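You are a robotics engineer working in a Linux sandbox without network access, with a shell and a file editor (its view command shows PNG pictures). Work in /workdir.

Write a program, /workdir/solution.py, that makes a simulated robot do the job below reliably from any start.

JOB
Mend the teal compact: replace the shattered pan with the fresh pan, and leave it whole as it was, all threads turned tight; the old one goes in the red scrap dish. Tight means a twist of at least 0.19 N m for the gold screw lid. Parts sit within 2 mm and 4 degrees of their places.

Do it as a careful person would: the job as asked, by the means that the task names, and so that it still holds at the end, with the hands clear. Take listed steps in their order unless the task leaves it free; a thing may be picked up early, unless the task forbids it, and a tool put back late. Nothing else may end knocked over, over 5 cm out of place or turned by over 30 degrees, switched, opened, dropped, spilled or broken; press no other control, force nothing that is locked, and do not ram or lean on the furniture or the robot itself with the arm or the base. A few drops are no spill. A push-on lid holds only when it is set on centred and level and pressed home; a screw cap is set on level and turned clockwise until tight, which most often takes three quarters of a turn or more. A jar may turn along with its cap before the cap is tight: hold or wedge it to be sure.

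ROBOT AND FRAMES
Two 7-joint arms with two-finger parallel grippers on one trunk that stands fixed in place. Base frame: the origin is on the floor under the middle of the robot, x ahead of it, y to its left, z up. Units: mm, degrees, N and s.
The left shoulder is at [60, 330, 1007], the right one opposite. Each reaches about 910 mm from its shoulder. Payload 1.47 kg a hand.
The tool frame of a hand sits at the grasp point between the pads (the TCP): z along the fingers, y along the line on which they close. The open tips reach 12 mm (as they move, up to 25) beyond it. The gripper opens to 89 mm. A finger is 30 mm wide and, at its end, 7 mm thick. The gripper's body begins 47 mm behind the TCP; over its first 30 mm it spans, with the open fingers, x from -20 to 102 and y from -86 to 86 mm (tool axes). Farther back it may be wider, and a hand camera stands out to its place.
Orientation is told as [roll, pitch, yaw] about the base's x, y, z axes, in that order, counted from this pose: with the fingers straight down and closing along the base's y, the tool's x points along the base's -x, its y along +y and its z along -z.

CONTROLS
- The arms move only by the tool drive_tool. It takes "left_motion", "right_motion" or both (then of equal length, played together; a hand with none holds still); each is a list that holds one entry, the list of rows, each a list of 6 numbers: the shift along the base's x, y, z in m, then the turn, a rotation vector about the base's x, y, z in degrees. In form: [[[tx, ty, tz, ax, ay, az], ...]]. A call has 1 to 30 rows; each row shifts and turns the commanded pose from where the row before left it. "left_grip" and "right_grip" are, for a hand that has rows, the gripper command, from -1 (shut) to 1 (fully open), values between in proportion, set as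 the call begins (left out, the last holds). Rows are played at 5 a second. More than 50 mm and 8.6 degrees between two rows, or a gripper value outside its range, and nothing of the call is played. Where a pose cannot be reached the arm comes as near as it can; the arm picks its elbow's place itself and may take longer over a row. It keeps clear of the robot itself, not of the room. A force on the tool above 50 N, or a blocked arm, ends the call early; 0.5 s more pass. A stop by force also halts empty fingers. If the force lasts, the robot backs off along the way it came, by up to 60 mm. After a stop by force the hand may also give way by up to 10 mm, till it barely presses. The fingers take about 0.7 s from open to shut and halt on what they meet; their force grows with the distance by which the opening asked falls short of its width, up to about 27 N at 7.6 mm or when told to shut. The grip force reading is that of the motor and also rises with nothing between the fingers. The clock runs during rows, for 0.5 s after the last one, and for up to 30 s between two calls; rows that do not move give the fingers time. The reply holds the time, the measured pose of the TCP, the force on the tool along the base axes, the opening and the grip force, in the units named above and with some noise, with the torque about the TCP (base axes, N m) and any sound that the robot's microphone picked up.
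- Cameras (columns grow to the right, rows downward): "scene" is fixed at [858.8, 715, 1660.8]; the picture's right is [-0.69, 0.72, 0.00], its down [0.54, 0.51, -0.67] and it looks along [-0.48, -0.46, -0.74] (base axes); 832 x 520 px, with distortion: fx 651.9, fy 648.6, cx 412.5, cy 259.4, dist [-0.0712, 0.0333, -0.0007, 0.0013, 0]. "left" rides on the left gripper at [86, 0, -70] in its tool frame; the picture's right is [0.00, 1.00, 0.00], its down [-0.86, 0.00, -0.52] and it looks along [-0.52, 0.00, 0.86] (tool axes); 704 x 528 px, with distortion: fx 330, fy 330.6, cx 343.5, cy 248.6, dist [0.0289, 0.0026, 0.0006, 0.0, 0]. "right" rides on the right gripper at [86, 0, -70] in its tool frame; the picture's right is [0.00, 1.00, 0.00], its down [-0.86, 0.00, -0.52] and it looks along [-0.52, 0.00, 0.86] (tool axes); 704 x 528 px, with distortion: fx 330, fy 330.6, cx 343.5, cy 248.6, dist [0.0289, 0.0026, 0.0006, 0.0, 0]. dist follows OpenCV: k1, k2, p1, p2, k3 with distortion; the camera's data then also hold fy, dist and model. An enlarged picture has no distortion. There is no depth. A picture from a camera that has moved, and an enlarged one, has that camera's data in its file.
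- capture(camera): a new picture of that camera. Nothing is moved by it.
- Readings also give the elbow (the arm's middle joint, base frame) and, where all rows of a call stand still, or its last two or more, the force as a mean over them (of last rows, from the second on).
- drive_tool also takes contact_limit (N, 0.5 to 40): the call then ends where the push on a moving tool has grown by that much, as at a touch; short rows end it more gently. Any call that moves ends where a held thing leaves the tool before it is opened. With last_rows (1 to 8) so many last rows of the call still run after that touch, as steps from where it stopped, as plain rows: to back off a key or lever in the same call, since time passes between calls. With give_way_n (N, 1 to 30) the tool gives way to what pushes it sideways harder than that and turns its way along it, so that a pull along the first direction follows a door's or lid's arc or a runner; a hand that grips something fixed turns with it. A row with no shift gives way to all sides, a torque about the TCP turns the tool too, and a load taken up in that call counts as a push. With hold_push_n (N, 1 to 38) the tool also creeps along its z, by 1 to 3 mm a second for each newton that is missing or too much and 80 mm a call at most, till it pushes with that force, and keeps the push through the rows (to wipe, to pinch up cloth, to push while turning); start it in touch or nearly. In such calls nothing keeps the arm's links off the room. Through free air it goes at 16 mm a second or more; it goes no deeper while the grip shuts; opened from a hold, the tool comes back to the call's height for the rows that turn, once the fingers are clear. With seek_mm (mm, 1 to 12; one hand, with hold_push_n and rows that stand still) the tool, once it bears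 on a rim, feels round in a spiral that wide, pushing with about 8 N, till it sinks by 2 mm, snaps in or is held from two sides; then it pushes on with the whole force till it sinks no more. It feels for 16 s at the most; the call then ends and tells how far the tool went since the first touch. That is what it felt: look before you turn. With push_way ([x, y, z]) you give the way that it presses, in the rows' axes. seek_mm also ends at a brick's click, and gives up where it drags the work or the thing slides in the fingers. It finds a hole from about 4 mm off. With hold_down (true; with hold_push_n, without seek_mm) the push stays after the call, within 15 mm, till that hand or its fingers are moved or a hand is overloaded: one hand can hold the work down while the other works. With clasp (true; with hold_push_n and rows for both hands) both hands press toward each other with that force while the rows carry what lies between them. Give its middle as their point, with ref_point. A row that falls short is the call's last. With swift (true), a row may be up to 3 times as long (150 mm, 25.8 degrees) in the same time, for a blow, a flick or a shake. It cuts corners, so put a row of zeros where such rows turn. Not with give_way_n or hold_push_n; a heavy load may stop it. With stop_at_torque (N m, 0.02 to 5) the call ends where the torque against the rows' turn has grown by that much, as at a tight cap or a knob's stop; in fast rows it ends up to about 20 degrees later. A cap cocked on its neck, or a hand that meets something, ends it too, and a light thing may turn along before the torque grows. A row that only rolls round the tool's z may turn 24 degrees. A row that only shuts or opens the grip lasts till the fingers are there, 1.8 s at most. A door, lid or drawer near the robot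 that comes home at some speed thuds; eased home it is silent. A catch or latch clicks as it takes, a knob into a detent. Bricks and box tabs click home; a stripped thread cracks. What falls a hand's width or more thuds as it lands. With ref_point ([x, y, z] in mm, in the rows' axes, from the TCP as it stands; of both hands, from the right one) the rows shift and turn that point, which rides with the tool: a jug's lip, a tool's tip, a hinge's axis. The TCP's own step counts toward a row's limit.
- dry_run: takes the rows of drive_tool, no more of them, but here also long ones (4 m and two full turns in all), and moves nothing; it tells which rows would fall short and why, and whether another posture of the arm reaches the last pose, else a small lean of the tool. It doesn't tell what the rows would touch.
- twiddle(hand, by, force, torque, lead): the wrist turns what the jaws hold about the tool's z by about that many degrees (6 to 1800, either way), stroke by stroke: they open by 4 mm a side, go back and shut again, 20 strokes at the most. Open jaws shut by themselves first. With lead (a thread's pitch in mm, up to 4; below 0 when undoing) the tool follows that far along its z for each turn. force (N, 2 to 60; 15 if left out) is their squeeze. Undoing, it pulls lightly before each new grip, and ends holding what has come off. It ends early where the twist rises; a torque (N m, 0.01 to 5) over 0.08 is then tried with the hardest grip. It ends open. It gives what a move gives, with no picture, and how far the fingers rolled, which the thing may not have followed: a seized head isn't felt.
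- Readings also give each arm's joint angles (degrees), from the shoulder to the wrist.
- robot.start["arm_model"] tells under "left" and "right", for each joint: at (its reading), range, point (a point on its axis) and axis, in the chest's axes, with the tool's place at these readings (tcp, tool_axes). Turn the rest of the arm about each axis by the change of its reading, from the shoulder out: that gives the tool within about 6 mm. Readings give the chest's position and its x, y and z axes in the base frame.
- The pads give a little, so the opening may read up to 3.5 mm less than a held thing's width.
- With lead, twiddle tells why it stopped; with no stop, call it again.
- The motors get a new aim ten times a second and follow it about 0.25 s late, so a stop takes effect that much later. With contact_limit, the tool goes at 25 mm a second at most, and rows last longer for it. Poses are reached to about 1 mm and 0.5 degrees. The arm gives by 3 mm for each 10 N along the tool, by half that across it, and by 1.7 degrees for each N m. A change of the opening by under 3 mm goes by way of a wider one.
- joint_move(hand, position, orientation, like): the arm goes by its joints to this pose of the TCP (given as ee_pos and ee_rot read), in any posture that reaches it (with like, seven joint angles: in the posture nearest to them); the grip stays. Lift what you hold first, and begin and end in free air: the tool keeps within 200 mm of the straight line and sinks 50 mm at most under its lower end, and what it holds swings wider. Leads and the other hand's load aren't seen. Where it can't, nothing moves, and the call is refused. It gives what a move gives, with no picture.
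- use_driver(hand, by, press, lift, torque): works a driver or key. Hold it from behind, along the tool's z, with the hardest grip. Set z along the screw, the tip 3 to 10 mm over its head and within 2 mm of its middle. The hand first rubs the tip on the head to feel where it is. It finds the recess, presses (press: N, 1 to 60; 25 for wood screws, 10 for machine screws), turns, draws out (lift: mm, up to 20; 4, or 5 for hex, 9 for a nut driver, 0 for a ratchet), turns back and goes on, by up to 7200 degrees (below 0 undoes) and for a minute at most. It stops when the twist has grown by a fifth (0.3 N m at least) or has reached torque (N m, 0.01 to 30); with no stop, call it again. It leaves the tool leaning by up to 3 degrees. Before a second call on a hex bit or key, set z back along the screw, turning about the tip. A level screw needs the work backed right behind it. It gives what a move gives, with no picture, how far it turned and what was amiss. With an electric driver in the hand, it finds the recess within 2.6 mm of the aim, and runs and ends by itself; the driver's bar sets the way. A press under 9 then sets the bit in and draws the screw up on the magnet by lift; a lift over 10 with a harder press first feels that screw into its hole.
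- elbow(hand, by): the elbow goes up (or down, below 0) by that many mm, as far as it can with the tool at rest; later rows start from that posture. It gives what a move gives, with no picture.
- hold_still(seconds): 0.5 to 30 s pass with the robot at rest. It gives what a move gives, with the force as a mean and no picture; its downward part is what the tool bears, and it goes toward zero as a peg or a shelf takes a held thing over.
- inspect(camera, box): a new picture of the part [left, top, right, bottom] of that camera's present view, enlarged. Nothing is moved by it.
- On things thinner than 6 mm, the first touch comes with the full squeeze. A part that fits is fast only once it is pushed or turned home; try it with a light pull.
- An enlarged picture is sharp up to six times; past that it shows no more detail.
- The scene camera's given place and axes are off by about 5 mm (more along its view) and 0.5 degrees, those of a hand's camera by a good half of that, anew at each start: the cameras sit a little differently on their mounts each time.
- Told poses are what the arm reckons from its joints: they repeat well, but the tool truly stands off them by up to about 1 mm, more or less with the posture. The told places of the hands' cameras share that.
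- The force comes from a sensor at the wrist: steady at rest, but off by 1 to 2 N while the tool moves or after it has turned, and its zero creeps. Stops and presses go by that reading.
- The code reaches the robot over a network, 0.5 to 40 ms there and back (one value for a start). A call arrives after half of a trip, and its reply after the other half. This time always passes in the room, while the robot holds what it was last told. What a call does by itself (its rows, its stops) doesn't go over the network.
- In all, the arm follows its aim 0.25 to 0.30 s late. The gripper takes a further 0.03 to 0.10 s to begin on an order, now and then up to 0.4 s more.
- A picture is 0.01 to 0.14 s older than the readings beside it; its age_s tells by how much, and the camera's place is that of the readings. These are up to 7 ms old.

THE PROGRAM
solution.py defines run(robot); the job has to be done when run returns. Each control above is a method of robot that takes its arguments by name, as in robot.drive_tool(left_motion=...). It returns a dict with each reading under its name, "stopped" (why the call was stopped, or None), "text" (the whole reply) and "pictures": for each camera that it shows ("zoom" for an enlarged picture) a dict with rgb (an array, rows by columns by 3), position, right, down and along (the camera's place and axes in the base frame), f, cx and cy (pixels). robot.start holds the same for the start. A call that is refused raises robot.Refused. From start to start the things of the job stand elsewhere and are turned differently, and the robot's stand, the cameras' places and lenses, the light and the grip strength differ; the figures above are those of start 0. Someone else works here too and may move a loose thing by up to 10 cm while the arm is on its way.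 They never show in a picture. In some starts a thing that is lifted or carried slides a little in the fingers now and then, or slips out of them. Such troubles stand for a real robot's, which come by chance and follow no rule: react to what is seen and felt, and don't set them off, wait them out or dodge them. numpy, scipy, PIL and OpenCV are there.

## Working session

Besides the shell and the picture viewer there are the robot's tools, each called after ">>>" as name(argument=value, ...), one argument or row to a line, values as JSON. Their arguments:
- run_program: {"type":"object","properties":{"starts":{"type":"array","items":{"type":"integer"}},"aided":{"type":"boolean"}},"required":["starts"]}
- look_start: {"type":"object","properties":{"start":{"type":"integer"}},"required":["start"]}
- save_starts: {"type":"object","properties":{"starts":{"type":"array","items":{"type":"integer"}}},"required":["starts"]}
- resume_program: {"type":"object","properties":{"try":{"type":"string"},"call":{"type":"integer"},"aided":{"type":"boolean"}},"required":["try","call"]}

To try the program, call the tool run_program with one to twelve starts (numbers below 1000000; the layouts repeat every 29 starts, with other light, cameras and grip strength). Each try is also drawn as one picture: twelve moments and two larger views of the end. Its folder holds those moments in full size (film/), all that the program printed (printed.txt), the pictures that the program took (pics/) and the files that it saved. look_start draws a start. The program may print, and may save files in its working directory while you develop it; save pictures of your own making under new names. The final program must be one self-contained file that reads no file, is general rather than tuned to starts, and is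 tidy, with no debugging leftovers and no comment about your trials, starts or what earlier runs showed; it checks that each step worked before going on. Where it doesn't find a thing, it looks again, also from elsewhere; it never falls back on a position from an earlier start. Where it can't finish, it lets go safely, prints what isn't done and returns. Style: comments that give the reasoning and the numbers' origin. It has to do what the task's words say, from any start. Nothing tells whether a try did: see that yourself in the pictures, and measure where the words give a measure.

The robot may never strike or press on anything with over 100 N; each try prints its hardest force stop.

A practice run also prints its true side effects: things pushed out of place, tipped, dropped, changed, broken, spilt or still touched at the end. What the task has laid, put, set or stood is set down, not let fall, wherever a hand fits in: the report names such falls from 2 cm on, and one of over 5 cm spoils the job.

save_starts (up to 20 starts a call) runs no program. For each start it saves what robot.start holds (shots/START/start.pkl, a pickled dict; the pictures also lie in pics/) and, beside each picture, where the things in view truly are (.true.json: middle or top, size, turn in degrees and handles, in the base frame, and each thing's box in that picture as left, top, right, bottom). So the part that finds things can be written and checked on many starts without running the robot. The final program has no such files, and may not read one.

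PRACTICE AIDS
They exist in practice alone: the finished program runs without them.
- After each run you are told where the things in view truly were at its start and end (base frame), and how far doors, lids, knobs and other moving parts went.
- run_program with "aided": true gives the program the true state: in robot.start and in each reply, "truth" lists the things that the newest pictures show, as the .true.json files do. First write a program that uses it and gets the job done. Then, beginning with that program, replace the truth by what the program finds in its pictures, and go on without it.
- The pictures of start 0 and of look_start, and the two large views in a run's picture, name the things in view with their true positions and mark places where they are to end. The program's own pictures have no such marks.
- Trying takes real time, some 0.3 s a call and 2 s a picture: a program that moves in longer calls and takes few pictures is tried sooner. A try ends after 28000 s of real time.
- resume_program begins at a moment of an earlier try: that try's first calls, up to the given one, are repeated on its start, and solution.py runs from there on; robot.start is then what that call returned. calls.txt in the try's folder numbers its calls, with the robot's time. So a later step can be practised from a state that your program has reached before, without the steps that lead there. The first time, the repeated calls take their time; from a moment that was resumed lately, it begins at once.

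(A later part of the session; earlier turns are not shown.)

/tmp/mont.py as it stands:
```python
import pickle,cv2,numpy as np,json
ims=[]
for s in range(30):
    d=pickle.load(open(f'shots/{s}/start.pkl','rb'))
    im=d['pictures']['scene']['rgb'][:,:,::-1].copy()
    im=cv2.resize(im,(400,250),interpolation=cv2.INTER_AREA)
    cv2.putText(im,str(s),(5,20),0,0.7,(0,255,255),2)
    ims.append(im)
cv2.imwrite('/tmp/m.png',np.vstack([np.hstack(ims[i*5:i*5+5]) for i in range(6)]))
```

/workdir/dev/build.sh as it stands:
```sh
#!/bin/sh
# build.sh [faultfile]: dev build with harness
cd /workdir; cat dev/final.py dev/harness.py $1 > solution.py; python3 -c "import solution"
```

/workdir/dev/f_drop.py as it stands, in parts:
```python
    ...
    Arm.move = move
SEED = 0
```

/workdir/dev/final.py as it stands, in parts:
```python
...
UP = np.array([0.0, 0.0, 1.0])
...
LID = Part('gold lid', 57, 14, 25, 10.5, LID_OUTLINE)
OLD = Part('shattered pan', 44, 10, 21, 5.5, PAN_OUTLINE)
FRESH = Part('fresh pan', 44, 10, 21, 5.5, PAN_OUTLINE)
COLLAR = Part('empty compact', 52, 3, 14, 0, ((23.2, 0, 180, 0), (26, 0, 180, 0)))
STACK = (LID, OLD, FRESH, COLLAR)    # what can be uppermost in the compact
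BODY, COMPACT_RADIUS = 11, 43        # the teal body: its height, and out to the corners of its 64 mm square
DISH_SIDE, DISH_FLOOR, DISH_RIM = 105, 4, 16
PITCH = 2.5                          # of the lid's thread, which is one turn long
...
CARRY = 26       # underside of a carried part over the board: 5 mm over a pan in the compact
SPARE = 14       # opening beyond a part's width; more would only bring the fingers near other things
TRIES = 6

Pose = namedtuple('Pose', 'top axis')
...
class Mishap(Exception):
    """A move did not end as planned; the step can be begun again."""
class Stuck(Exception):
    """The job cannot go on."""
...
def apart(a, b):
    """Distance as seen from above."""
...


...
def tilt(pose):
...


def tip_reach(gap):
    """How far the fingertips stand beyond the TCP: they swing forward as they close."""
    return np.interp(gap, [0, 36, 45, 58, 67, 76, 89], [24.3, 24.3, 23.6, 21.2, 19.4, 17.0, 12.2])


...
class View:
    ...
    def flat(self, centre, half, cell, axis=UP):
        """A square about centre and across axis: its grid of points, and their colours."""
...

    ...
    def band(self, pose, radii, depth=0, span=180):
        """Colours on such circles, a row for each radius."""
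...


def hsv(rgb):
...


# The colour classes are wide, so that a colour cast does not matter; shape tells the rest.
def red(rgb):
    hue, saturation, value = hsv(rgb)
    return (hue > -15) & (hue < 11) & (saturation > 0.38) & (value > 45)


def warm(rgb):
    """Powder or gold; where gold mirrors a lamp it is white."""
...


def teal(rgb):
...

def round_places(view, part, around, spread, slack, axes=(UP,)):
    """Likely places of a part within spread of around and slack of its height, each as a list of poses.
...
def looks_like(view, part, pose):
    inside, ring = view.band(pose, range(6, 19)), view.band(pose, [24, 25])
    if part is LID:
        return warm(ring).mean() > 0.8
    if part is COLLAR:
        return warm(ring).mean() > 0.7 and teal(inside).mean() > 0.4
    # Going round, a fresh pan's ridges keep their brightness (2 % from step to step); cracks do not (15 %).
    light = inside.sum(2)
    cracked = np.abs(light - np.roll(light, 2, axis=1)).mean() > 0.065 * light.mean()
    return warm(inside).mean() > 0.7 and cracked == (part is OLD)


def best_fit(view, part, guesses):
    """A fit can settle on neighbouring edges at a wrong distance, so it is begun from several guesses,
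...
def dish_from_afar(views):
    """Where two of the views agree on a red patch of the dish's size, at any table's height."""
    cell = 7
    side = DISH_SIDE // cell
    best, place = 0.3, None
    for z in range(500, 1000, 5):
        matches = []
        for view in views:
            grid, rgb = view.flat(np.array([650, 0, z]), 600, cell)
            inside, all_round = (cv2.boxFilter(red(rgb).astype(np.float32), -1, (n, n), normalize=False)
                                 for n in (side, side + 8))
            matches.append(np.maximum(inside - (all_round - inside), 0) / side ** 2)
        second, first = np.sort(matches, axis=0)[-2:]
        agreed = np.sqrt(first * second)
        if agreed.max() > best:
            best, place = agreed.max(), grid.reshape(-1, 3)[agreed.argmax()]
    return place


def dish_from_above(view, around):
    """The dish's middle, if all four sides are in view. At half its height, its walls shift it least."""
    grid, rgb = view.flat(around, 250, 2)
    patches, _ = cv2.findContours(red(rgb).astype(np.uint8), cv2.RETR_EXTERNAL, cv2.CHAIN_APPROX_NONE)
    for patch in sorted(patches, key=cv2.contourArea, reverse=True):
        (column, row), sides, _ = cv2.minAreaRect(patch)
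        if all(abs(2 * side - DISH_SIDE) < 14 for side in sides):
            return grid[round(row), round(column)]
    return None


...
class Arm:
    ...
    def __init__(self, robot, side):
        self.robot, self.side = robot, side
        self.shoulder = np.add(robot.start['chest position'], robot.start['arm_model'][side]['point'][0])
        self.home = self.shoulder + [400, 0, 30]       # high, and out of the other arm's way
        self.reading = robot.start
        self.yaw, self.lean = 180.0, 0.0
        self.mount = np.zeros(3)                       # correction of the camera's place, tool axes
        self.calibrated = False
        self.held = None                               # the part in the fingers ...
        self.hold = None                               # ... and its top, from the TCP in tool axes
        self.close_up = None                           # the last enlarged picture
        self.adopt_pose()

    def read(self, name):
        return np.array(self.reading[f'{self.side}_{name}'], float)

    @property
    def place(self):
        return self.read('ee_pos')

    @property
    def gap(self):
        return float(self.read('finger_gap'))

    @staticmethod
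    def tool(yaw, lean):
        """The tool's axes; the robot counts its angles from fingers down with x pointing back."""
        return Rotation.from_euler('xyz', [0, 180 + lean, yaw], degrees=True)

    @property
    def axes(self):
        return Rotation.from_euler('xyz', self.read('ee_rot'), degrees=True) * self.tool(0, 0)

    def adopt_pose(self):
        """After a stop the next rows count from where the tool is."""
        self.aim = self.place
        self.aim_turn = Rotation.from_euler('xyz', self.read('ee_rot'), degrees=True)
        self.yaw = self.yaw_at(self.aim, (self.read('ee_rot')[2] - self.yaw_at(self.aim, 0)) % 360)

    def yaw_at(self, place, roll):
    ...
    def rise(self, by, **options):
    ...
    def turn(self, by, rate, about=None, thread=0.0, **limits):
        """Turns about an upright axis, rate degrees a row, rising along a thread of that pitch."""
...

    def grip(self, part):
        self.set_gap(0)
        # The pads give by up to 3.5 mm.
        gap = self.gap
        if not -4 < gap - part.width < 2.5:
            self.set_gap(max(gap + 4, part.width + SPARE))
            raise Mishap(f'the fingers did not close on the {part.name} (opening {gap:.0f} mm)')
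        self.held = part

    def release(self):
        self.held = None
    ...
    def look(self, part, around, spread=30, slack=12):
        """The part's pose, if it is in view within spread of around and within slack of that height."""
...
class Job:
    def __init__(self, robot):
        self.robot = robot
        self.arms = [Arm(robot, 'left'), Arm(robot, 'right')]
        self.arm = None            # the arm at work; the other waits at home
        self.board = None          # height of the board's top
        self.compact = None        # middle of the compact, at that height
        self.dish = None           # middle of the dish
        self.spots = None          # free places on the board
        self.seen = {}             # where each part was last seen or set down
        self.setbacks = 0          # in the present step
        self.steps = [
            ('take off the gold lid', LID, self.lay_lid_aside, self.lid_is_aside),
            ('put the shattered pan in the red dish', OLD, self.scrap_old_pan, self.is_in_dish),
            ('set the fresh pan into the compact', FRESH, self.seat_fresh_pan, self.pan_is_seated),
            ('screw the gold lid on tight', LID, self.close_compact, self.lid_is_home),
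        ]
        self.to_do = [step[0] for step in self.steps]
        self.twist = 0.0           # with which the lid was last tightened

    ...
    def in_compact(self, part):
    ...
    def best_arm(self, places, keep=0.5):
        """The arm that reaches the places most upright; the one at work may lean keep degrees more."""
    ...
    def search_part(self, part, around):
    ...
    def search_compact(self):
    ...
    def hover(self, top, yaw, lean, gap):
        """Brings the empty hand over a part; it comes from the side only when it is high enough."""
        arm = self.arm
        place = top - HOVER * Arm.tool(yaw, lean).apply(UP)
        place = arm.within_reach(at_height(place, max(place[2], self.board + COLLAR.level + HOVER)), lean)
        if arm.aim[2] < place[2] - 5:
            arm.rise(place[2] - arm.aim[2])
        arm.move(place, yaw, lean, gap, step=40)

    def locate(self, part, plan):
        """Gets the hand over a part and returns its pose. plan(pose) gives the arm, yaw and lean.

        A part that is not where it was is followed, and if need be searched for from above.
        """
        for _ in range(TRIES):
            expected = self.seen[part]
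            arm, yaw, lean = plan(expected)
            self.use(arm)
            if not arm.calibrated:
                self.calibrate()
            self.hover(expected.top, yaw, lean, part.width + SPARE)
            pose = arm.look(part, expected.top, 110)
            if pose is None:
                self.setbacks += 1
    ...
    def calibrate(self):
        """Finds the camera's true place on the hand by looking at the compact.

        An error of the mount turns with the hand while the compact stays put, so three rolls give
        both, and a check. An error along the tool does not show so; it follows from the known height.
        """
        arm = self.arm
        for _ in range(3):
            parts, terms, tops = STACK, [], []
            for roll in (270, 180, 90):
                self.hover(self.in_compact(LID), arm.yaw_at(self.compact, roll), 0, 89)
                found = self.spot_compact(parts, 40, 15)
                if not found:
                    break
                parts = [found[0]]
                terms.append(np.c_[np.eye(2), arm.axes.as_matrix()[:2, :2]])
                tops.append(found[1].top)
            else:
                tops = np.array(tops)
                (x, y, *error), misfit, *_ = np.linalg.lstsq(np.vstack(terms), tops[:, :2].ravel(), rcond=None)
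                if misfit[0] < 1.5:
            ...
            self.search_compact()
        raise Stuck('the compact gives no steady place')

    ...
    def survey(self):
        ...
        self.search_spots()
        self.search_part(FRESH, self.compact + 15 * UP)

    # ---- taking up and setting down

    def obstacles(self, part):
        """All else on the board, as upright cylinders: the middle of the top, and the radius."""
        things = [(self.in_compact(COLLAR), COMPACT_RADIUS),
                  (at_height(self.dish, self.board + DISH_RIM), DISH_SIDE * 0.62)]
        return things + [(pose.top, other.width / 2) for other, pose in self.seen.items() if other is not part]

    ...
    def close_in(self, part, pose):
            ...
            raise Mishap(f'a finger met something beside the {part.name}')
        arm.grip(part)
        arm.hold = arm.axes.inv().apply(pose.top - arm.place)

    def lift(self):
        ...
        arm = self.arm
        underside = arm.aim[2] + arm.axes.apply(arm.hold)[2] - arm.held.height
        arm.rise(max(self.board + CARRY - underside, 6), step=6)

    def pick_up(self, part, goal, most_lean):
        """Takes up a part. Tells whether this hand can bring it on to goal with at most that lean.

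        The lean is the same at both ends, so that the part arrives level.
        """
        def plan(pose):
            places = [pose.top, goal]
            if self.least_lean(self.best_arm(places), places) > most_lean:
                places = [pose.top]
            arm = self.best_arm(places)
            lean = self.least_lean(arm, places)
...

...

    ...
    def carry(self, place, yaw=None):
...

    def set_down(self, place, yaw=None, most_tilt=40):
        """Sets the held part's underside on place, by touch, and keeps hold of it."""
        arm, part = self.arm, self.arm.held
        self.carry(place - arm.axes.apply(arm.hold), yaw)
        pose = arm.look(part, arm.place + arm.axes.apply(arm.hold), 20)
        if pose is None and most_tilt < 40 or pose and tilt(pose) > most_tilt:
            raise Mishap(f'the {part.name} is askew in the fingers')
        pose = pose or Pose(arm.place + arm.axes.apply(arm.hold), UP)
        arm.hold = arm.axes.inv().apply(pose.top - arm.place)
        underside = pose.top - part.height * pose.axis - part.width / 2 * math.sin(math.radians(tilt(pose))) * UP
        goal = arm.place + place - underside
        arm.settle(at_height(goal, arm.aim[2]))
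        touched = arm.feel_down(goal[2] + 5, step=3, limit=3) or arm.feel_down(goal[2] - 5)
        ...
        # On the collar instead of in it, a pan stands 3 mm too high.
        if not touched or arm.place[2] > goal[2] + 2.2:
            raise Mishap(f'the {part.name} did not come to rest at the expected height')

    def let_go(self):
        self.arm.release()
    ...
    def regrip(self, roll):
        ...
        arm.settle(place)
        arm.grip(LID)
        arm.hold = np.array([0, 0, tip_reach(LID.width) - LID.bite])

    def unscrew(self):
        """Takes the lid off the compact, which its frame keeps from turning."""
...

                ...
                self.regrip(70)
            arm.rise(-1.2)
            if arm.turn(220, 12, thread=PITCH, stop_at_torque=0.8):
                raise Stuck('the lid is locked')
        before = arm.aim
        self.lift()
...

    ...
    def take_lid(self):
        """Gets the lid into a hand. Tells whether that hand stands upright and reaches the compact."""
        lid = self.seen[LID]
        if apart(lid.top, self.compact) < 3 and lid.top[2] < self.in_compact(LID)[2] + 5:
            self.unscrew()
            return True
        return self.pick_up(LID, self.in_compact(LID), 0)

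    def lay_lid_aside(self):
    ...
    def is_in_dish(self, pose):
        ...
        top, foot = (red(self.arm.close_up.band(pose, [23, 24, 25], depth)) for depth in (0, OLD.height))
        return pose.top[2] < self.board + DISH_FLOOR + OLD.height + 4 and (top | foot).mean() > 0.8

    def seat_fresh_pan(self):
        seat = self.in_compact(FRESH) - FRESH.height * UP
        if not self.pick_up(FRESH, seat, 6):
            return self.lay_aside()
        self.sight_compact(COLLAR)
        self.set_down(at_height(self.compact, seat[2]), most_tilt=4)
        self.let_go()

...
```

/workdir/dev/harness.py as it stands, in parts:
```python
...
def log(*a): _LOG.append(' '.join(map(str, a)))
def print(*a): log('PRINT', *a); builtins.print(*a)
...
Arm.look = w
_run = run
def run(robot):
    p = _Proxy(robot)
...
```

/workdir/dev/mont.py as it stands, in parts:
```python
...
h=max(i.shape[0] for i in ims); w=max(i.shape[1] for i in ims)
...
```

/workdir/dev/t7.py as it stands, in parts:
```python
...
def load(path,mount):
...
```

```bash
cd /workdir; sed -n '36,45p;60p' runs/017_start3/log.txt | cut -c1-420; echo; grep -n -m14 -A1 "l locate/calibrate\|l calibrate/hover\|LOOK l" runs/017_start7/log.txt | cut -c1-200
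```

```text
44 r unscrew/regrip/settle 66.6 [627.2, 50.2, 805.0] [-0.3, 0.0, 103.7] F [-0.2, -0.7, 0.2] T 0.0 gap 70.6  
45 r unscrew/regrip/settle 67.4 [627.3, 50.1, 803.4] [-0.3, 0.0, 103.7] F [-0.2, -0.3, -0.1] T 0.0 gap 70.6  
46 r regrip/grip/set_gap 69.1 [627.7, 50.2, 803.7] [0.1, 0.0, 103.7] F [-0.2, -0.3, 0.3] T 0.0 gap 56.9  
47 r take_lid/unscrew/rise 69.8 [627.8, 50.2, 803.7] [0.1, 0.0, 103.7] F [-0.9, -0.5, 2.2] T 0.0 gap 56.9  
48 r take_lid/unscrew/turn 74.2 [627.4, 50.2, 805.0] [0.2, -0.2, -36.1] F [-1.9, 1.7, 2.0] T -0.01 gap 56.9 ['screw [627.0, 50.0, 788.0] y-10.0 t0'] 
49 r unscrew/lift/rise 75.4 [627.1, 50.1, 818.7] [0.2, -0.2, -36.2] F [-1.7, 2.4, 0.6] T 0.0 gap 56.9 ['screw [627.0, 50.0, 802.0] y-10.0 t0'] 
52 r lay_aside/stop_short_of/carry 76.2 [625.2, 50.0, 819.1] [0.3, -0.2, -36.2] F [-1.4, 2.3, 0.6] T -0.01 gap 56.9 ['screw [625.0, 50.0, 803.0] y-10.0 t0'] 
53 r stop_short_of/carry/set_gap 77.2 [625.2, 50.0, 819.0] [0.3, -0.2, -36.3] F [-1.5, 2.2, 0.7] T -0.01 gap 65.5 ['screw [628.0, 50.0, 788.0] y-9.0 t0'] 
54 r lay_aside/stop_short_of/carry 78.3 [625.6, 49.7, 844.0] [0.2, -0.2, -36.3] F [-1.9, 2.4, 0.5] T -0.01 gap 65.5  
55 r stop_short_of/carry/set_gap 79.7 [625.5, 49.8, 843.8] [0.2, -0.2, -36.3] F [-1.7, 2.2, 0.6] T -0.01 gap 0.0  
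71 r take_lid/unscrew/turn 99.1 [627.3, 48.8, 805.6] [0.2, 0.3, 120.5] F [-1.5, -1.7, 0.9] T 0.0 gap 56.9 ['fresh [624.0, 165.0, 780.0] y-89.0 t0', 'screw [627.0, 50.0, 788.0] y-11.0 t0', 'shatt [626.0, 50.0, 784.0] y-88.0 t0', 'teal [627.0, 50.0, 775.0] y-88.0 t0', 'work [587.0, 49.0, 767.0] y-89.0 t0', 'scrap [618.0, -75.0, 776.0] y-89.0 t0'] stopped in row 3 (right hand): the torque grew by the amount asked; the c

93:110 l locate/calibrate/hover 138.6 [667.0, -42.9, 837.0] [0.1, 0.1, -121.6] F [0.5, -0.8, -0.5] T -0.01 gap 88.8  
94:  LOOK l gold lid None err None q [0.4, 0.4] mount [0. 0. 0.]
95:  LOOK l shattered pan None err None q [0.45, 0.32] mount [0. 0. 0.]
96:  LOOK l fresh pan None err None q [0.45, 0.3] mount [0. 0. 0.]
97:  LOOK l empty compact None err None q [0.94] mount [0. 0. 0.]
98-119 l search_compact/search/overlook 146.9 [608.3, -50.8, 983.1] [-0.4, 12.2, 179.8] F [0.9, -0.7, -1.0] T 0.02 gap 88.8  
99:  LOOK l gold lid [593.  -90.8 779.7] tilt 0.2 err [ 1.  -3.8 -2.3] q [0.54, 0.54, 0.9] mount [0. 0. 0.]
100:  LOOK l shattered pan [ 669.1 -178.2  780.9] tilt 0.7 err [ 1.1 -3.2 -1.1] q [0.93, 0.86] mount [0. 0. 0.]
101:  LOOK l fresh pan [679.1  61.8 783.5] tilt 0.4 err [ 1.1 -3.2 -1.5] q [0.93] mount [0. 0. 0.]
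102:  LOOK l empty compact [679.1 -53.3 778.5] tilt 1.8 err [ 1.1 -3.3 -3.5] q [0.88] mount [0. 0. 0.]
103:130 l locate/calibrate/hover 158.0 [665.8, -46.2, 835.2] [0.0, 0.3, -121.9] F [0.5, -0.9, -0.3] T 0.0 gap 88.8  
104:  LOOK l gold lid None err None q [0.4, 0.4] mount [0. 0. 0.]
105:  LOOK l shattered pan None err None q [0.47, 0.33] mount [0. 0. 0.]
106:  LOOK l fresh pan None err None q [0.48, 0.33] mount [0. 0. 0.]
107:  LOOK l empty compact None err None q [0.93] mount [0. 0. 0.]
108-139 l search_compact/search/overlook 166.8 [609.4, -54.5, 983.1] [0.0, 12.3, 179.8] F [0.5, -0.8, -0.3] T 0.01 gap 88.8  
```

```bash
cd /workdir; ls runs/017_start7/pics | grep png | tr '\n' ' ' | cut -c1-1200; echo; ls runs/017_start13/pics | grep png | tr '\n' ' ' | cut -c1-1200; grep -n -m1 -A5 "l locate/calibrate" runs/017_start13/log.txt | cut -c1-150
```

```text
000_left.png 000_right.png 000_scene.png 005_right.png 007_zoom.png 010_right.png 011_zoom.png 013_right.png 014_zoom.png 017_right.png 018_zoom.png 025_right.png 027_right.png 028_zoom.png 030_zoom.png 032_right.png 033_zoom.png 056_right.png 057_zoom.png 064_right.png 065_zoom.png 068_right.png 069_zoom.png 072_right.png 073_zoom.png 083_right.png 086_right.png 087_zoom.png 099_right.png 100_zoom.png 102_right.png 105_right.png 106_zoom.png 115_right.png 117_right.png 118_zoom.png 126_right.png 127_zoom.png 132_left.png 133_zoom.png 134_left.png 136_zoom.png 137_left.png 138_zoom.png 139_left.png 140_zoom.png 142_left.png 143_zoom.png 144_zoom.png 146_left.png 147_zoom.png 148_zoom.png 149_left.png 150_zoom.png 151_left.png 152_zoom.png 154_left.png 156_zoom.png 157_left.png 158_zoom.png 159_left.png 160_zoom.png 161_left.png 162_zoom.png 165_left.png 166_zoom.png 167_zoom.png 168_left.png 169_zoom.png 170_zoom.png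 171_left.png 172_zoom.png 173_left.png 174_zoom.png 177_left.png 178_zoom.png 179_left.png 180_zoom.png 181_left.png 182_zoom.png 183_left.png 184_zoom.png 186_left.png 187_zoom.png 189_zoom.png 190_left.png 191_zoom.png 192_zoom.png 193_left.png 194_zoom.png 195_left.

000_left.png 000_right.png 000_scene.png 005_right.png 006_zoom.png 009_right.png 010_zoom.png 013_right.png 014_zoom.png 016_right.png 017_zoom.png 025_right.png 027_right.png 028_zoom.png 029_zoom.png 032_right.png 033_zoom.png 057_right.png 058_zoom.png 060_right.png 067_right.png 068_zoom.png 071_right.png 073_right.png 074_zoom.png 085_right.png 092_right.png 093_zoom.png 098_left.png 099_zoom.png 100_left.png 102_zoom.png 103_left.png 104_zoom.png 105_left.png 106_zoom.png 109_left.png 110_zoom.png 111_zoom.png 112_left.png 113_zoom.png 114_zoom.png 115_left.png 116_zoom.png 117_left.png 119_zoom.png 121_left.png 122_zoom.png 123_left.png 124_zoom.png 125_left.png 127_zoom.png 128_left.png 129_zoom.png 131_left.png 132_zoom.png 133_zoom.png 135_left.png 136_zoom.png 137_zoom.png 138_left.png 139_zoom.png 140_left.png 141_zoom.png 143_left.png 144_zoom.png 145_left.png 147_zoom.png 148_left.png 149_zoom.png 150_left.png 151_zoom.png 153_left.png 154_zoom.png 155_zoom.png 157_left.png 158_zoom.png 159_zoom.png 160_left.png 161_zoom.png 162_left.png 163_zoom.png 
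69:81 l locate/calibrate/hover 107.4 [667.5, -41.0, 836.4] [0.0, -0.1, -121.6] F [0.1, -3.1, -0.2] T -0.03 gap 88.8  
70-  LOOK l gold lid None err None q [0.41, 0.4] mount [0. 0. 0.]
71-  LOOK l shattered pan None err None q [0.53, 0.33] mount [0. 0. 0.]
72-  LOOK l fresh pan None err None q [0.53, 0.33] mount [0. 0. 0.]
73-  LOOK l empty compact None err None q [0.91] mount [0. 0. 0.]
74-90 l search_compact/search/overlook 116.6 [607.8, -49.3, 983.2] [0.1, 12.0, -179.9] F [-0.3, -3.8, -0.4] T 0.11 gap 88.8  
```

```bash
cd /workdir; python3 dev/mont.py /tmp/m.png 3 0.6 0 runs/017_start7/pics/{139_left,140_zoom,152_zoom}.png runs/017_start13/pics/{105_left,106_zoom,119_zoom}.png; cat > /tmp/t.py <<'E'
import sys,os; sys.path.insert(0,'/workdir/dev')
from t7 import *
for d,w,z in((7,139,140),(13,105,106)):
    P=f'/workdir/runs/017_start{d}/pics/'
    W=load(P+'%03d_left.png'%w,M*0); Z=load(P+'%03d_zoom.png'%z,M*0)
    g=round_places(W,COLLAR,np.array([678,-50,782.]),40,15)
    q,p=best_fit(Z,COLLAR,g[0]); inside, ring = Z.band(p, range(6, 19)), Z.band(p, [24, 25])
    print(q,p,warm(ring).mean(),teal(inside).mean(),[np.percentile(x,[10,50,90]).round(2).tolist() for x in hsv(inside)],[np.percentile(x,[10,50,90]).round(2).tolist() for x in hsv(ring)],teal(Z.band(p, [30, 33, 36], 3, 90)).mean())
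E
python3 /tmp/t.py
```

```text
0.9396536008479397 Pose(top=array([679.9, -52.4, 779.6]), axis=array([-0.,  0.,  1.])) 1.0 0.20576923076923076 [[168.98, 172.99, 176.84], [0.1, 0.13, 0.15], [126.18, 143.93, 154.93]] [[43.63, 60.01, 224.06], [0.0, 0.02, 0.22], [253.42, 254.39, 254.83]] 0.8
0.9086478039519019 Pose(top=array([679.4, -51.9, 782.3]), axis=array([ 0., -0.,  1.])) 1.0 0.0 [[109.21, 134.29, 145.28], [0.06, 0.08, 0.1], [112.97, 130.83, 144.15]] [[45.64, 54.99, 60.12], [0.01, 0.13, 0.34], [253.97, 254.57, 254.91]] 0.48333333333333334
```

View /tmp/m.png

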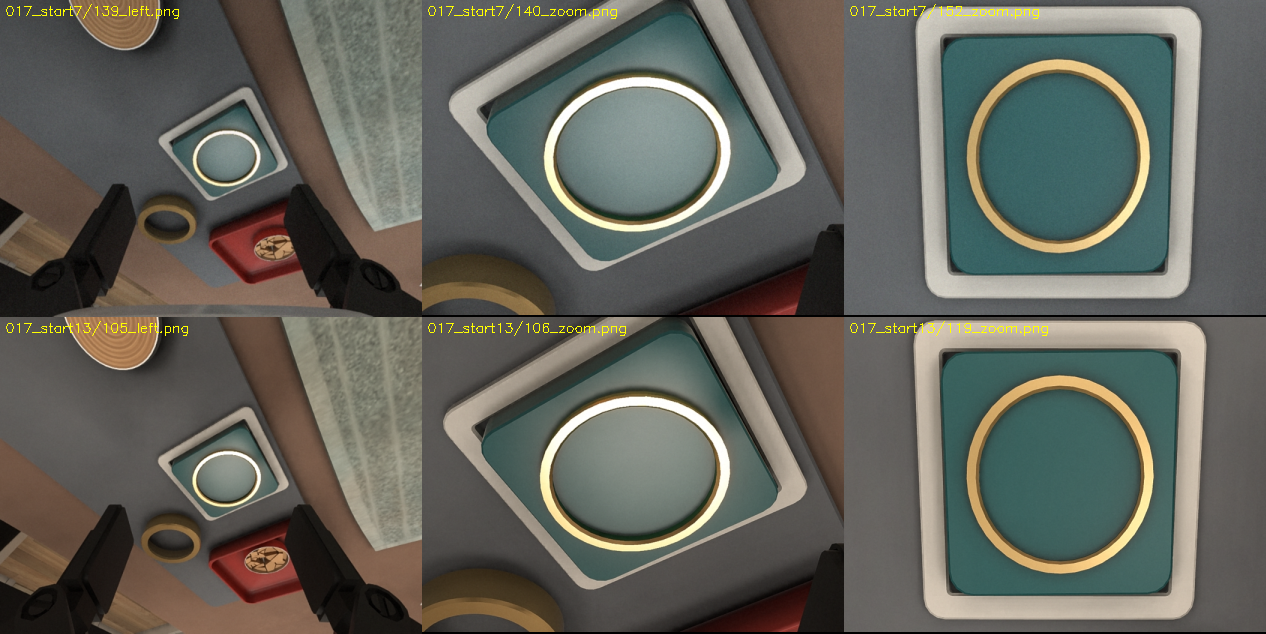

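```bash
cd /workdir; cat > /tmp/t.py <<'E'
import sys,os,re; sys.path.insert(0,'/workdir/dev')
from t7 import *
LAY={0:(678,100),1:(678,-50),2:(628,-50),3:(628,50),4:(628,0),5:(678,0)}
rows=[]
for d in sorted(glob.glob('/workdir/runs/01[5-9]_*')):
    n=int(d.split('start')[1]); c=np.array([*LAY[n%29%6],772.]); dish=c+[-12,-125,0]
    for f in sorted(glob.glob(d+'/pics/*_left.png')+glob.glob(d+'/pics/*_right.png')):
        V=load(f,M*0)
        if V.eye[2]>1120 or np.linalg.norm(V.eye[:2]-dish[:2])>220: continue
        g,rgb=V.flat(dish,36,2); rgb=rgb.reshape(1,-1,3); h,s,v=hsv(rgb)
        ok=(h>-30)&(h<14)&(v>50)&(s>0.1)
        if ok.mean()<0.5: continue
        rows.append((np.percentile(s[ok],5),np.median(s[ok]),np.percentile(h[ok],[5,95]).round(0),f[13:]))
rows.sort(key=lambda r:r[1]); print(len(rows))
for r in rows[:12]: print('%.2f %.2f'%r[:2],*r[2:])
open('/tmp/files','w').write(' '.join('runs'+r[3] for r in rows[:6]))
E
python3 /tmp/t.py; python3 dev/mont.py /tmp/m.png 3 0.55 0 $(cat /tmp/files)
```

```text
290
0.32 0.45 [-7. -0.] /016_start2/pics/106_right.png
0.28 0.45 [-7.  2.] /016_start2/pics/100_right.png
0.34 0.46 [-0.  3.] /016_start10/pics/105_right.png
0.42 0.46 [-4. -2.] /015_start2/pics/154_right.png
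0.42 0.46 [-4. -2.] /015_start2/pics/134_right.png
0.42 0.47 [-4. -2.] /015_start2/pics/144_right.png
0.43 0.47 [-4. -2.] /015_start2/pics/163_right.png
0.43 0.47 [-4. -2.] /015_start2/pics/124_right.png
0.35 0.48 [2. 5.] /017_start8/pics/135_right.png
0.47 0.48 [-3. -2.] /015_start2/pics/023_right.png
0.38 0.48 [-4.  2.] /017_start4/pics/122_right.png
0.30 0.48 [1. 4.] /016_start9/pics/102_right.png
```

View /tmp/m.png

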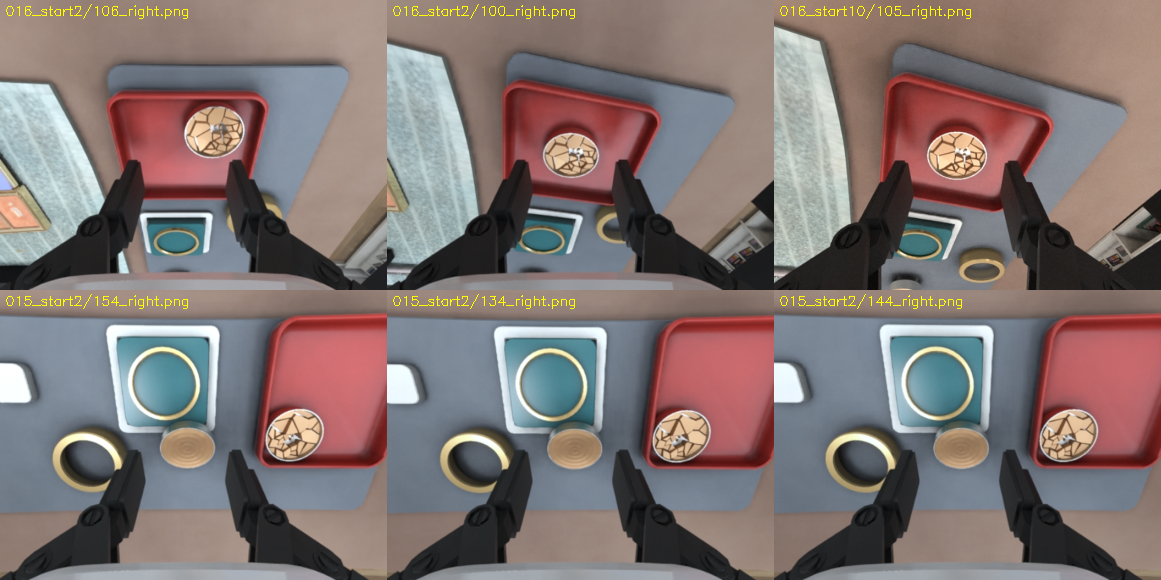

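```bash
cd /workdir; cat > solution.py <<'E'
def show(r,tag):
    T={t['name']:t for t in r.get('truth',[])}
    print(tag,r['right_ee_pos'],r['right_ee_rot'][2],r['right_ft_force'],r['right_torque'][2],[(T[k]['centre'],T[k]['yaw'],T[k]['tilt']) for k in('gold screw lid','teal compact') if k in T],(r['stopped'] or '')[:60])
def run(robot):
    show(robot.start,'start')
    for i in range(4):
        r=robot.drive_tool(right_motion=[[[0,0,0.002,0,0,0]]*2]); show(r,'up')
E
```

```text
(no output)
```

>>> resume_program(
  try="017_start3",
  call=69,
  aided=true,
)

```text
start 3: the program ran to its end; ended at 102 s after 4 calls; force stops 0; side effects: none; picture: runs/018_start3/film.png
truly, at the start (base frame, mm): fresh pan middle [628.0, 165.0, 780.0], turned -90.0 degrees; gold screw lid middle [628.0, 50.0, 786.0], turned -90.0 degrees; shattered pan middle [628.0, 50.0, 784.0], turned -90.0 degrees; scrap dish top [616.0, -75.0, 772.0], turned -90.0 degrees; small work board middle [588.0, 50.0, 767.0], turned -90.0 degrees; red scrap dish middle [616.0, -75.0, 776.0], turned -90.0 degrees; teal compact middle [628.0, 50.0, 775.0], turned -90.0 degrees
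truly, at the end (base frame, mm): fresh pan middle [628.0, 165.0, 780.0], turned -90.0 degrees; gold screw lid middle [628.0, 50.0, 788.0], turned -10.0 degrees; shattered pan middle [628.0, 51.0, 784.0], turned -91.0 degrees; scrap dish top [616.0, -75.0, 772.0], turned -90.0 degrees; teal compact middle [628.0, 50.0, 775.0], turned -90.0 degrees; small work board middle [588.0, 50.0, 767.0], turned -90.0 degrees; red scrap dish middle [616.0, -75.0, 776.0], turned -90.0 degrees; peach highlighter pan middle [792.0, 4.0, 771.0], turned -87.0 degrees; copper highlighter pan middle [823.0, 6.0, 771.0], turned -87.0 degrees; highlighter palette middle [838.0, 7.0, 770.0], turned -87.0 degrees; sticky note middle [816.0, -66.0, 773.0], its own corners [[778.0, -31.0, 774.0], [781.0, -104.0, 772.0], [854.0, -101.0, 772.0], [851.0, -27.0, 774.0]], 100% lying open; ribbed hand towel middle [848.0, 50.0, 763.0], its own corners [[705.0, 223.0, 763.0], [715.0, -126.0, 763.0], [974.0, -138.0, 763.0], [970.0, 234.0, 763.0]], 100% lying open; lipstick cap middle [835.0, 135.0, 775.0], turned 86.0 degrees; bronze highlighter pan middle [853.0, 8.0, 771.0], turned -87.0 degrees; palette lid middle [841.0, -58.0, 770.0], turned to 180.0 degrees (shut 0.0, open 180.0); silicone applicator brush middle [842.0, 169.0, 769.0], turned 0.0 degrees
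truly, parts that move: palette lid turns from 0 (shut) to 180 (open) degrees: 180 at the start, 180 to 180 on the way, 180 at the end
start [627.8, 49.4, 806.7] 103.8 [-0.4, -0.6, 2.5] 0.0 [([628.0, 50.0, 788.0], -9.0, 0), ([628.0, 50.0, 775.0], -89.0, 0)] 
up [627.4, 49.1, 810.0] 103.8 [-0.4, -0.2, -1.1] -0.01 [([627.0, 50.0, 791.0], -9.0, 0), ([627.0, 50.0, 778.0], -90.0, 0)] 
up [627.9, 48.8, 813.7] 103.8 [0.4, 0.0, -1.1] 0.0 [([628.0, 50.0, 795.0], -9.0, 0), ([628.0, 50.0, 782.0], -90.0, 0)] 
up [627.6, 49.3, 818.7] 103.8 [0.1, 0.1, -0.9] 0.0 [([628.0, 50.0, 800.0], -9.0, 0), ([628.0, 50.0, 787.0], -90.0, 0)] 
up [627.9, 49.3, 821.0] 103.8 [-0.2, 0.2, -0.4] 0.0 [([628.0, 50.0, 788.0], -10.0, 0), ([628.0, 50.0, 775.0], -90.0, 0)] stopped in row 2 (right hand): the held thing left the tool;
```

```bash
cd /workdir; cat > solution.py <<'E'
def show(r,tag):
    T={t['name']:t for t in r.get('truth',[])}
    print(tag,r['right_ee_pos'],r['right_ee_rot'][2],r['right_ft_force'],r['right_torque'][2],r['right_finger_gap'],[(T[k]['centre'][2],T[k]['yaw'],T[k]['tilt']) for k in('gold screw lid','teal compact') if k in T],(r['stopped'] or '')[:60])
def run(robot):
    D=lambda rows,**k: robot.drive_tool(right_motion=[rows],**k)
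    show(robot.start,'start')
    D([[0]*6],right_grip=0.6); D([[0,0,0,0,0,20]]*4); show(D([[0]*6],right_grip=-1),'grip')
    show(D([[0,0,-0.0012,0,0,0]]),'press')
    show(D([[0,0,-2.5e-3*7/360,0,0,-7]]*8,stop_at_torque=0.1),'cw')
    for i in range(6):
        r=D([[0,0,2.5e-3*10/360,0,0,10]]*3,stop_at_torque=0.4); show(r,'ccw')
        if r['stopped']: return
    show(D([[0,0,0.002,0,0,0]]*3),'up')
E
```

```text
(no output)
```

>>> resume_program(
  try="017_start3",
  call=69,
  aided=true,
)

```text
start 3: the program ran to its end; ended at 113 s after 12 calls; force stops 0; side effects: compact screw lid is still touched; picture: runs/019_start3/film.png
truly, at the start (base frame, mm): fresh pan middle [628.0, 165.0, 780.0], turned -90.0 degrees; gold screw lid middle [628.0, 50.0, 786.0], turned -90.0 degrees; shattered pan middle [628.0, 50.0, 784.0], turned -90.0 degrees; scrap dish top [616.0, -75.0, 772.0], turned -90.0 degrees; small work board middle [588.0, 50.0, 767.0], turned -90.0 degrees; red scrap dish middle [616.0, -75.0, 776.0], turned -90.0 degrees; teal compact middle [628.0, 50.0, 775.0], turned -90.0 degrees
truly, at the end (base frame, mm): fresh pan middle [628.0, 165.0, 780.0], turned -90.0 degrees; gold screw lid middle [628.0, 49.0, 795.0], turned 115.0 degrees; shattered pan middle [628.0, 49.0, 784.0], turned -90.0 degrees; scrap dish top [616.0, -75.0, 772.0], turned -90.0 degrees; teal compact middle [628.0, 50.0, 775.0], turned -90.0 degrees; small work board middle [588.0, 50.0, 767.0], turned -90.0 degrees; red scrap dish middle [616.0, -75.0, 776.0], turned -90.0 degrees; peach highlighter pan middle [792.0, 4.0, 771.0], turned -87.0 degrees; copper highlighter pan middle [823.0, 6.0, 771.0], turned -87.0 degrees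; highlighter palette middle [838.0, 7.0, 770.0], turned -87.0 degrees; ribbed hand towel middle [848.0, 50.0, 763.0], its own corners [[705.0, 223.0, 763.0], [715.0, -126.0, 763.0], [974.0, -138.0, 763.0], [970.0, 234.0, 763.0]], 100% lying open; sticky note middle [816.0, -66.0, 773.0], its own corners [[778.0, -31.0, 774.0], [781.0, -104.0, 772.0], [854.0, -101.0, 772.0], [851.0, -27.0, 774.0]], 100% lying open; bronze highlighter pan middle [853.0, 8.0, 771.0], turned -87.0 degrees; palette lid middle [841.0, -58.0, 770.0], turned to 180.0 degrees (shut 0.0, open 180.0); champagne highlighter pan middle [883.0, 9.0, 771.0], turned -87.0 degrees; small glass bowl middle [945.0, 50.0, 781.0], turned -90.0 degrees
truly, parts that move: palette lid turns from 0 (shut) to 180 (open) degrees: 180 at the start, 180 to 180 on the way, 180 at the end
start [627.8, 49.4, 806.7] 103.8 [-0.4, -0.6, 2.5] 0.0 56.9 [(788.0, -9.0, 0), (775.0, -89.0, 0)] 
grip [627.4, 49.4, 806.1] -176.0 [0.4, 0.6, -0.5] -0.03 56.5 [(788.0, -9.0, 0), (775.0, -90.0, 0)] 
press [627.5, 49.4, 806.0] -176.0 [-0.5, -0.5, 1.1] -0.03 56.5 [(788.0, -9.0, 0), (775.0, -90.0, 0)] 
cw [627.7, 49.6, 805.6] 127.8 [-0.6, 0.9, 3.3] 0.03 56.5 [(788.0, -65.0, 0), (775.0, -90.0, 0)] 
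ccw [627.6, 49.5, 805.8] 157.9 [0.6, 0.0, -0.1] -0.01 56.5 [(788.0, -35.0, 0), (775.0, -90.0, 0)] 
ccw [627.4, 49.4, 806.1] -171.8 [0.3, 0.1, 0.6] 0.01 56.5 [(788.0, -5.0, 0), (775.0, -90.0, 0)] 
ccw [627.4, 49.3, 806.2] -142.2 [-0.1, 0.2, 0.1] 0.0 56.5 [(788.0, 25.0, 0), (775.0, -90.0, 0)] 
ccw [627.2, 49.8, 806.3] -112.1 [-0.7, 0.8, 0.1] -0.01 56.5 [(789.0, 55.0, 0), (775.0, -90.0, 0)] 
ccw [627.3, 49.3, 806.3] -82.0 [-0.5, 1.2, 1.0] 0.0 56.5 [(789.0, 85.0, 0), (775.0, -90.0, 0)] 
ccw [627.8, 49.2, 806.8] -52.2 [-0.4, 0.4, 0.1] -0.01 56.5 [(789.0, 115.0, 0), (775.0, -90.0, 0)] 
up [627.3, 49.0, 812.5] -52.2 [-0.7, 0.7, -0.4] 0.0 56.5 [(795.0, 115.0, 0), (775.0, -90.0, 0)]
```

```bash
cd /workdir; python3 - <<'E'
s=open('dev/final.py').read()
def rep(a,b):
    global s
    assert s.count(a)==1,(s.count(a),a)
    s=s.replace(a,b)
rep("TRIES = 6","TRIES = 8")
rep('''def red(rgb):
    hue, saturation, value = hsv(rgb)
    return (hue > -15) & (hue < 11) & (saturation > 0.38) & (value > 45)
''','''def red(rgb, least=0.2):
    """Where it mirrors a lamp the dish is pale; a search asks for more saturation, to rule out wood."""
    hue, saturation, value = hsv(rgb)
    return (hue > -15) & (hue < 11) & (saturation > least) & (value > 45)
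''')
rep("cv2.boxFilter(red(rgb).astype","cv2.boxFilter(red(rgb, 0.38).astype")
rep("cv2.findContours(red(rgb).astype","cv2.findContours(red(rgb, 0.38).astype")
rep("return warm(ring).mean() > 0.7 and teal(inside).mean() > 0.4","return warm(ring).mean() > 0.7 > warm(inside).mean()")
rep('''def tip_reach(gap):''','''def underside(part, pose):
    """The middle of a part's bottom, lowered to the height of its lowest point."""
    return pose.top - part.height * pose.axis - part.width / 2 * math.sin(math.radians(tilt(pose))) * UP


def tip_reach(gap):''')
rep("# ... and its top, from the TCP in tool axes","# ... and its pose in the tool's frame")
rep('''    def adopt_pose(self):''','''    @property
    def load(self):
        """The pose of the held part."""
        return Pose(self.place + self.axes.apply(self.hold.top), self.axes.apply(self.hold.axis))

    @load.setter
    def load(self, pose):
        self.hold = Pose(*self.axes.inv().apply([pose.top - self.place, pose.axis]))

    def adopt_pose(self):''')
rep('''    def grip(self, part):
''','''    def grip(self, part, pose):
''')
rep('''        self.held = part

''','''        self.held, self.load = part, pose

''')
rep('''        arm.grip(part)
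        arm.hold = arm.axes.inv().apply(pose.top - arm.place)
''','''        arm.grip(part, pose)
''')
rep('''        underside = arm.aim[2] + arm.axes.apply(arm.hold)[2] - arm.held.height
        arm.rise(max(self.board + CARRY - underside, 6), step=6)
''','''        arm.rise(max(self.board + CARRY - underside(arm.held, arm.load)[2], 6), step=6)
''')
rep('''        """Takes up a part. Tells whether this hand can bring it on to goal with at most that lean.

        The lean is the same at both ends, so that the part arrives level.
        """''','''        """Takes up a part. Tells whether this hand can bring it on to goal with at most that lean.

        The lean is the same at both ends, so that a part that lay level arrives level.
        """''')
rep('''        self.carry(place - arm.axes.apply(arm.hold), yaw)
        pose = arm.look(part, arm.place + arm.axes.apply(arm.hold), 20)
        if pose is None and most_tilt < 40 or pose and tilt(pose) > most_tilt:
            raise Mishap(f'the {part.name} is askew in the fingers')
        pose = pose or Pose(arm.place + arm.axes.apply(arm.hold), UP)
        arm.hold = arm.axes.inv().apply(pose.top - arm.place)
        underside = pose.top - part.height * pose.axis - part.width / 2 * math.sin(math.radians(tilt(pose))) * UP
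        goal = arm.place + place - underside
''','''        self.carry(arm.place + place - arm.load.top, yaw)
        pose = arm.look(part, arm.load.top, 20)        # it may have slid in the fingers
        arm.load = pose or arm.load
        if most_tilt and (pose is None or tilt(pose) > most_tilt):
            raise Mishap(f'the {part.name} is askew in the fingers')
        goal = arm.place + place - underside(part, arm.load)
''')
rep("def set_down(self, place, yaw=None, most_tilt=40):","def set_down(self, place, yaw=None, most_tilt=None):")
rep('''        if not touched or arm.place[2] > goal[2] + 2.2:
''','''        if not touched or arm.place[2] > goal[2] + 2.2:
            if part is LID:
                self.let_go()                          # caught on the thread, it would take the compact along
''')
rep('''        arm.grip(LID)
        arm.hold = np.array([0, 0, tip_reach(LID.width) - LID.bite])
''','''        arm.grip(LID, Pose(self.in_compact(LID) + UP, UP))
''')
rep('''        def plan(pose):
            arm = self.best_arm([pose.top])
            return arm, arm.yaw_at(pose.top, 70), 0

''','''        # A lid that has only dropped onto the thread, and so stands high, jams when it is turned back.
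        # It has to run in a little first.
        run_in = 60 if self.seen[LID].top[2] > self.in_compact(LID)[2] + 1 else 0

        def plan(pose):
            arm = self.best_arm([pose.top])
            return arm, arm.yaw_at(pose.top, 70 + run_in), 0

''')
rep('''            arm.rise(-1.2)
            if arm.turn(220, 12''','''            arm.rise(-1.2)
            if run_in and not stroke:
                arm.turn(-run_in, 7, thread=PITCH, stop_at_torque=0.1)
            if arm.turn(arm.yaw_at(self.compact, 290) - arm.yaw, 12''')
rep('''        if apart(lid.top, self.compact) < 3 and lid.top[2] < self.in_compact(LID)[2] + 5:
            self.unscrew()
            return True
        return self.pick_up(LID, self.in_compact(LID), 0)
''','''        if apart(lid.top, self.compact) < 5 and lid.top[2] < self.in_compact(LID)[2] + 5:
            self.unscrew()
            return True
        return self.pick_up(LID, self.in_compact(LID), 0) and tilt(self.arm.load) < 3
''')
rep('''Tells whether that hand stands upright and reaches the compact."""''','''Tells whether that hand can bring it to the compact upright and level."""''')
rep('''        if not self.pick_up(FRESH, seat, 6):
''','''        if not self.pick_up(FRESH, seat, 6) or tilt(self.arm.load) > 5:
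''')
rep("most_tilt=4)","most_tilt=6)")
rep("return pose.top[2] < self.board + DISH_FLOOR + OLD.height + 4 and","return abs(pose.top[2] - self.board - DISH_FLOOR - OLD.height) < 3 and")
a=s.index('        arm = self.arm\n        for _ in range(3):\n            parts, terms'); b=s.index("        raise Stuck('the compact gives no steady place')")
s=s[:a]+'''        arm = self.arm
        for _ in range(3):
            parts, terms, tops = STACK, [], []
            for roll in (270, 180, 90, 135, 225):      # the last two stand in for views spoilt by glare
                self.hover(self.in_compact(LID), arm.yaw_at(self.compact, roll), 0, 89)
                found = self.spot_compact(parts, 40, 15)
                if not found:
                    continue
                parts = [found[0]]
                terms.append(np.c_[np.eye(2), arm.axes.as_matrix()[:2, :2]])
                tops.append(found[1].top)
                if len(tops) < 3:
                    continue
                (x, y, *error), misfit, *_ = np.linalg.lstsq(np.vstack(terms), np.array(tops)[:, :2].ravel(), rcond=None)
                if misfit[0] < 1.5:
                    arm.mount -= [*error, self.in_compact(parts[0])[2] - np.mean(tops, 0)[2]]
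                    arm.calibrated = True
                    self.compact = np.array([x, y, self.board])
                    return
            self.search_compact()
'''+s[b:]
rep('''        self.spots = None          # free''','''        self.stand = None          # top of the little stand on which the fresh pan waits
        self.spots = None          # free''')
rep('''        self.search_part(FRESH, self.compact + 15 * UP)
''','''        self.search_part(FRESH, self.compact + 15 * UP)
        self.stand = underside(FRESH, self.seen[FRESH])
''')
rep('''        things = [(self.in_compact(COLLAR), COMPACT_RADIUS),
''','''        things = [(self.in_compact(COLLAR), COMPACT_RADIUS), (self.stand, FRESH.width / 2),
''')
open('dev/final.py','w').write(s)
h=open('dev/harness.py').read()
h=h.replace("_run = run\n",'''_spot = Job.spot_compact
def spot_compact(self, *a):
    r = _spot(self, *a)
    if r: log('  TEAL %.2f' % teal(self.arm.close_up.band(r[1], [30, 33, 36], r[0].level - BODY, 90)).mean(), r[0].name)
    return r
Job.spot_compact = spot_compact
_run = run
''')
open('dev/harness.py','w').write(h)
E
sed -i 's/^SEED = 0/SEED = 0/' dev/f_drop.py; dev/build.sh dev/f_drop.py
```

```text
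(no output)
```

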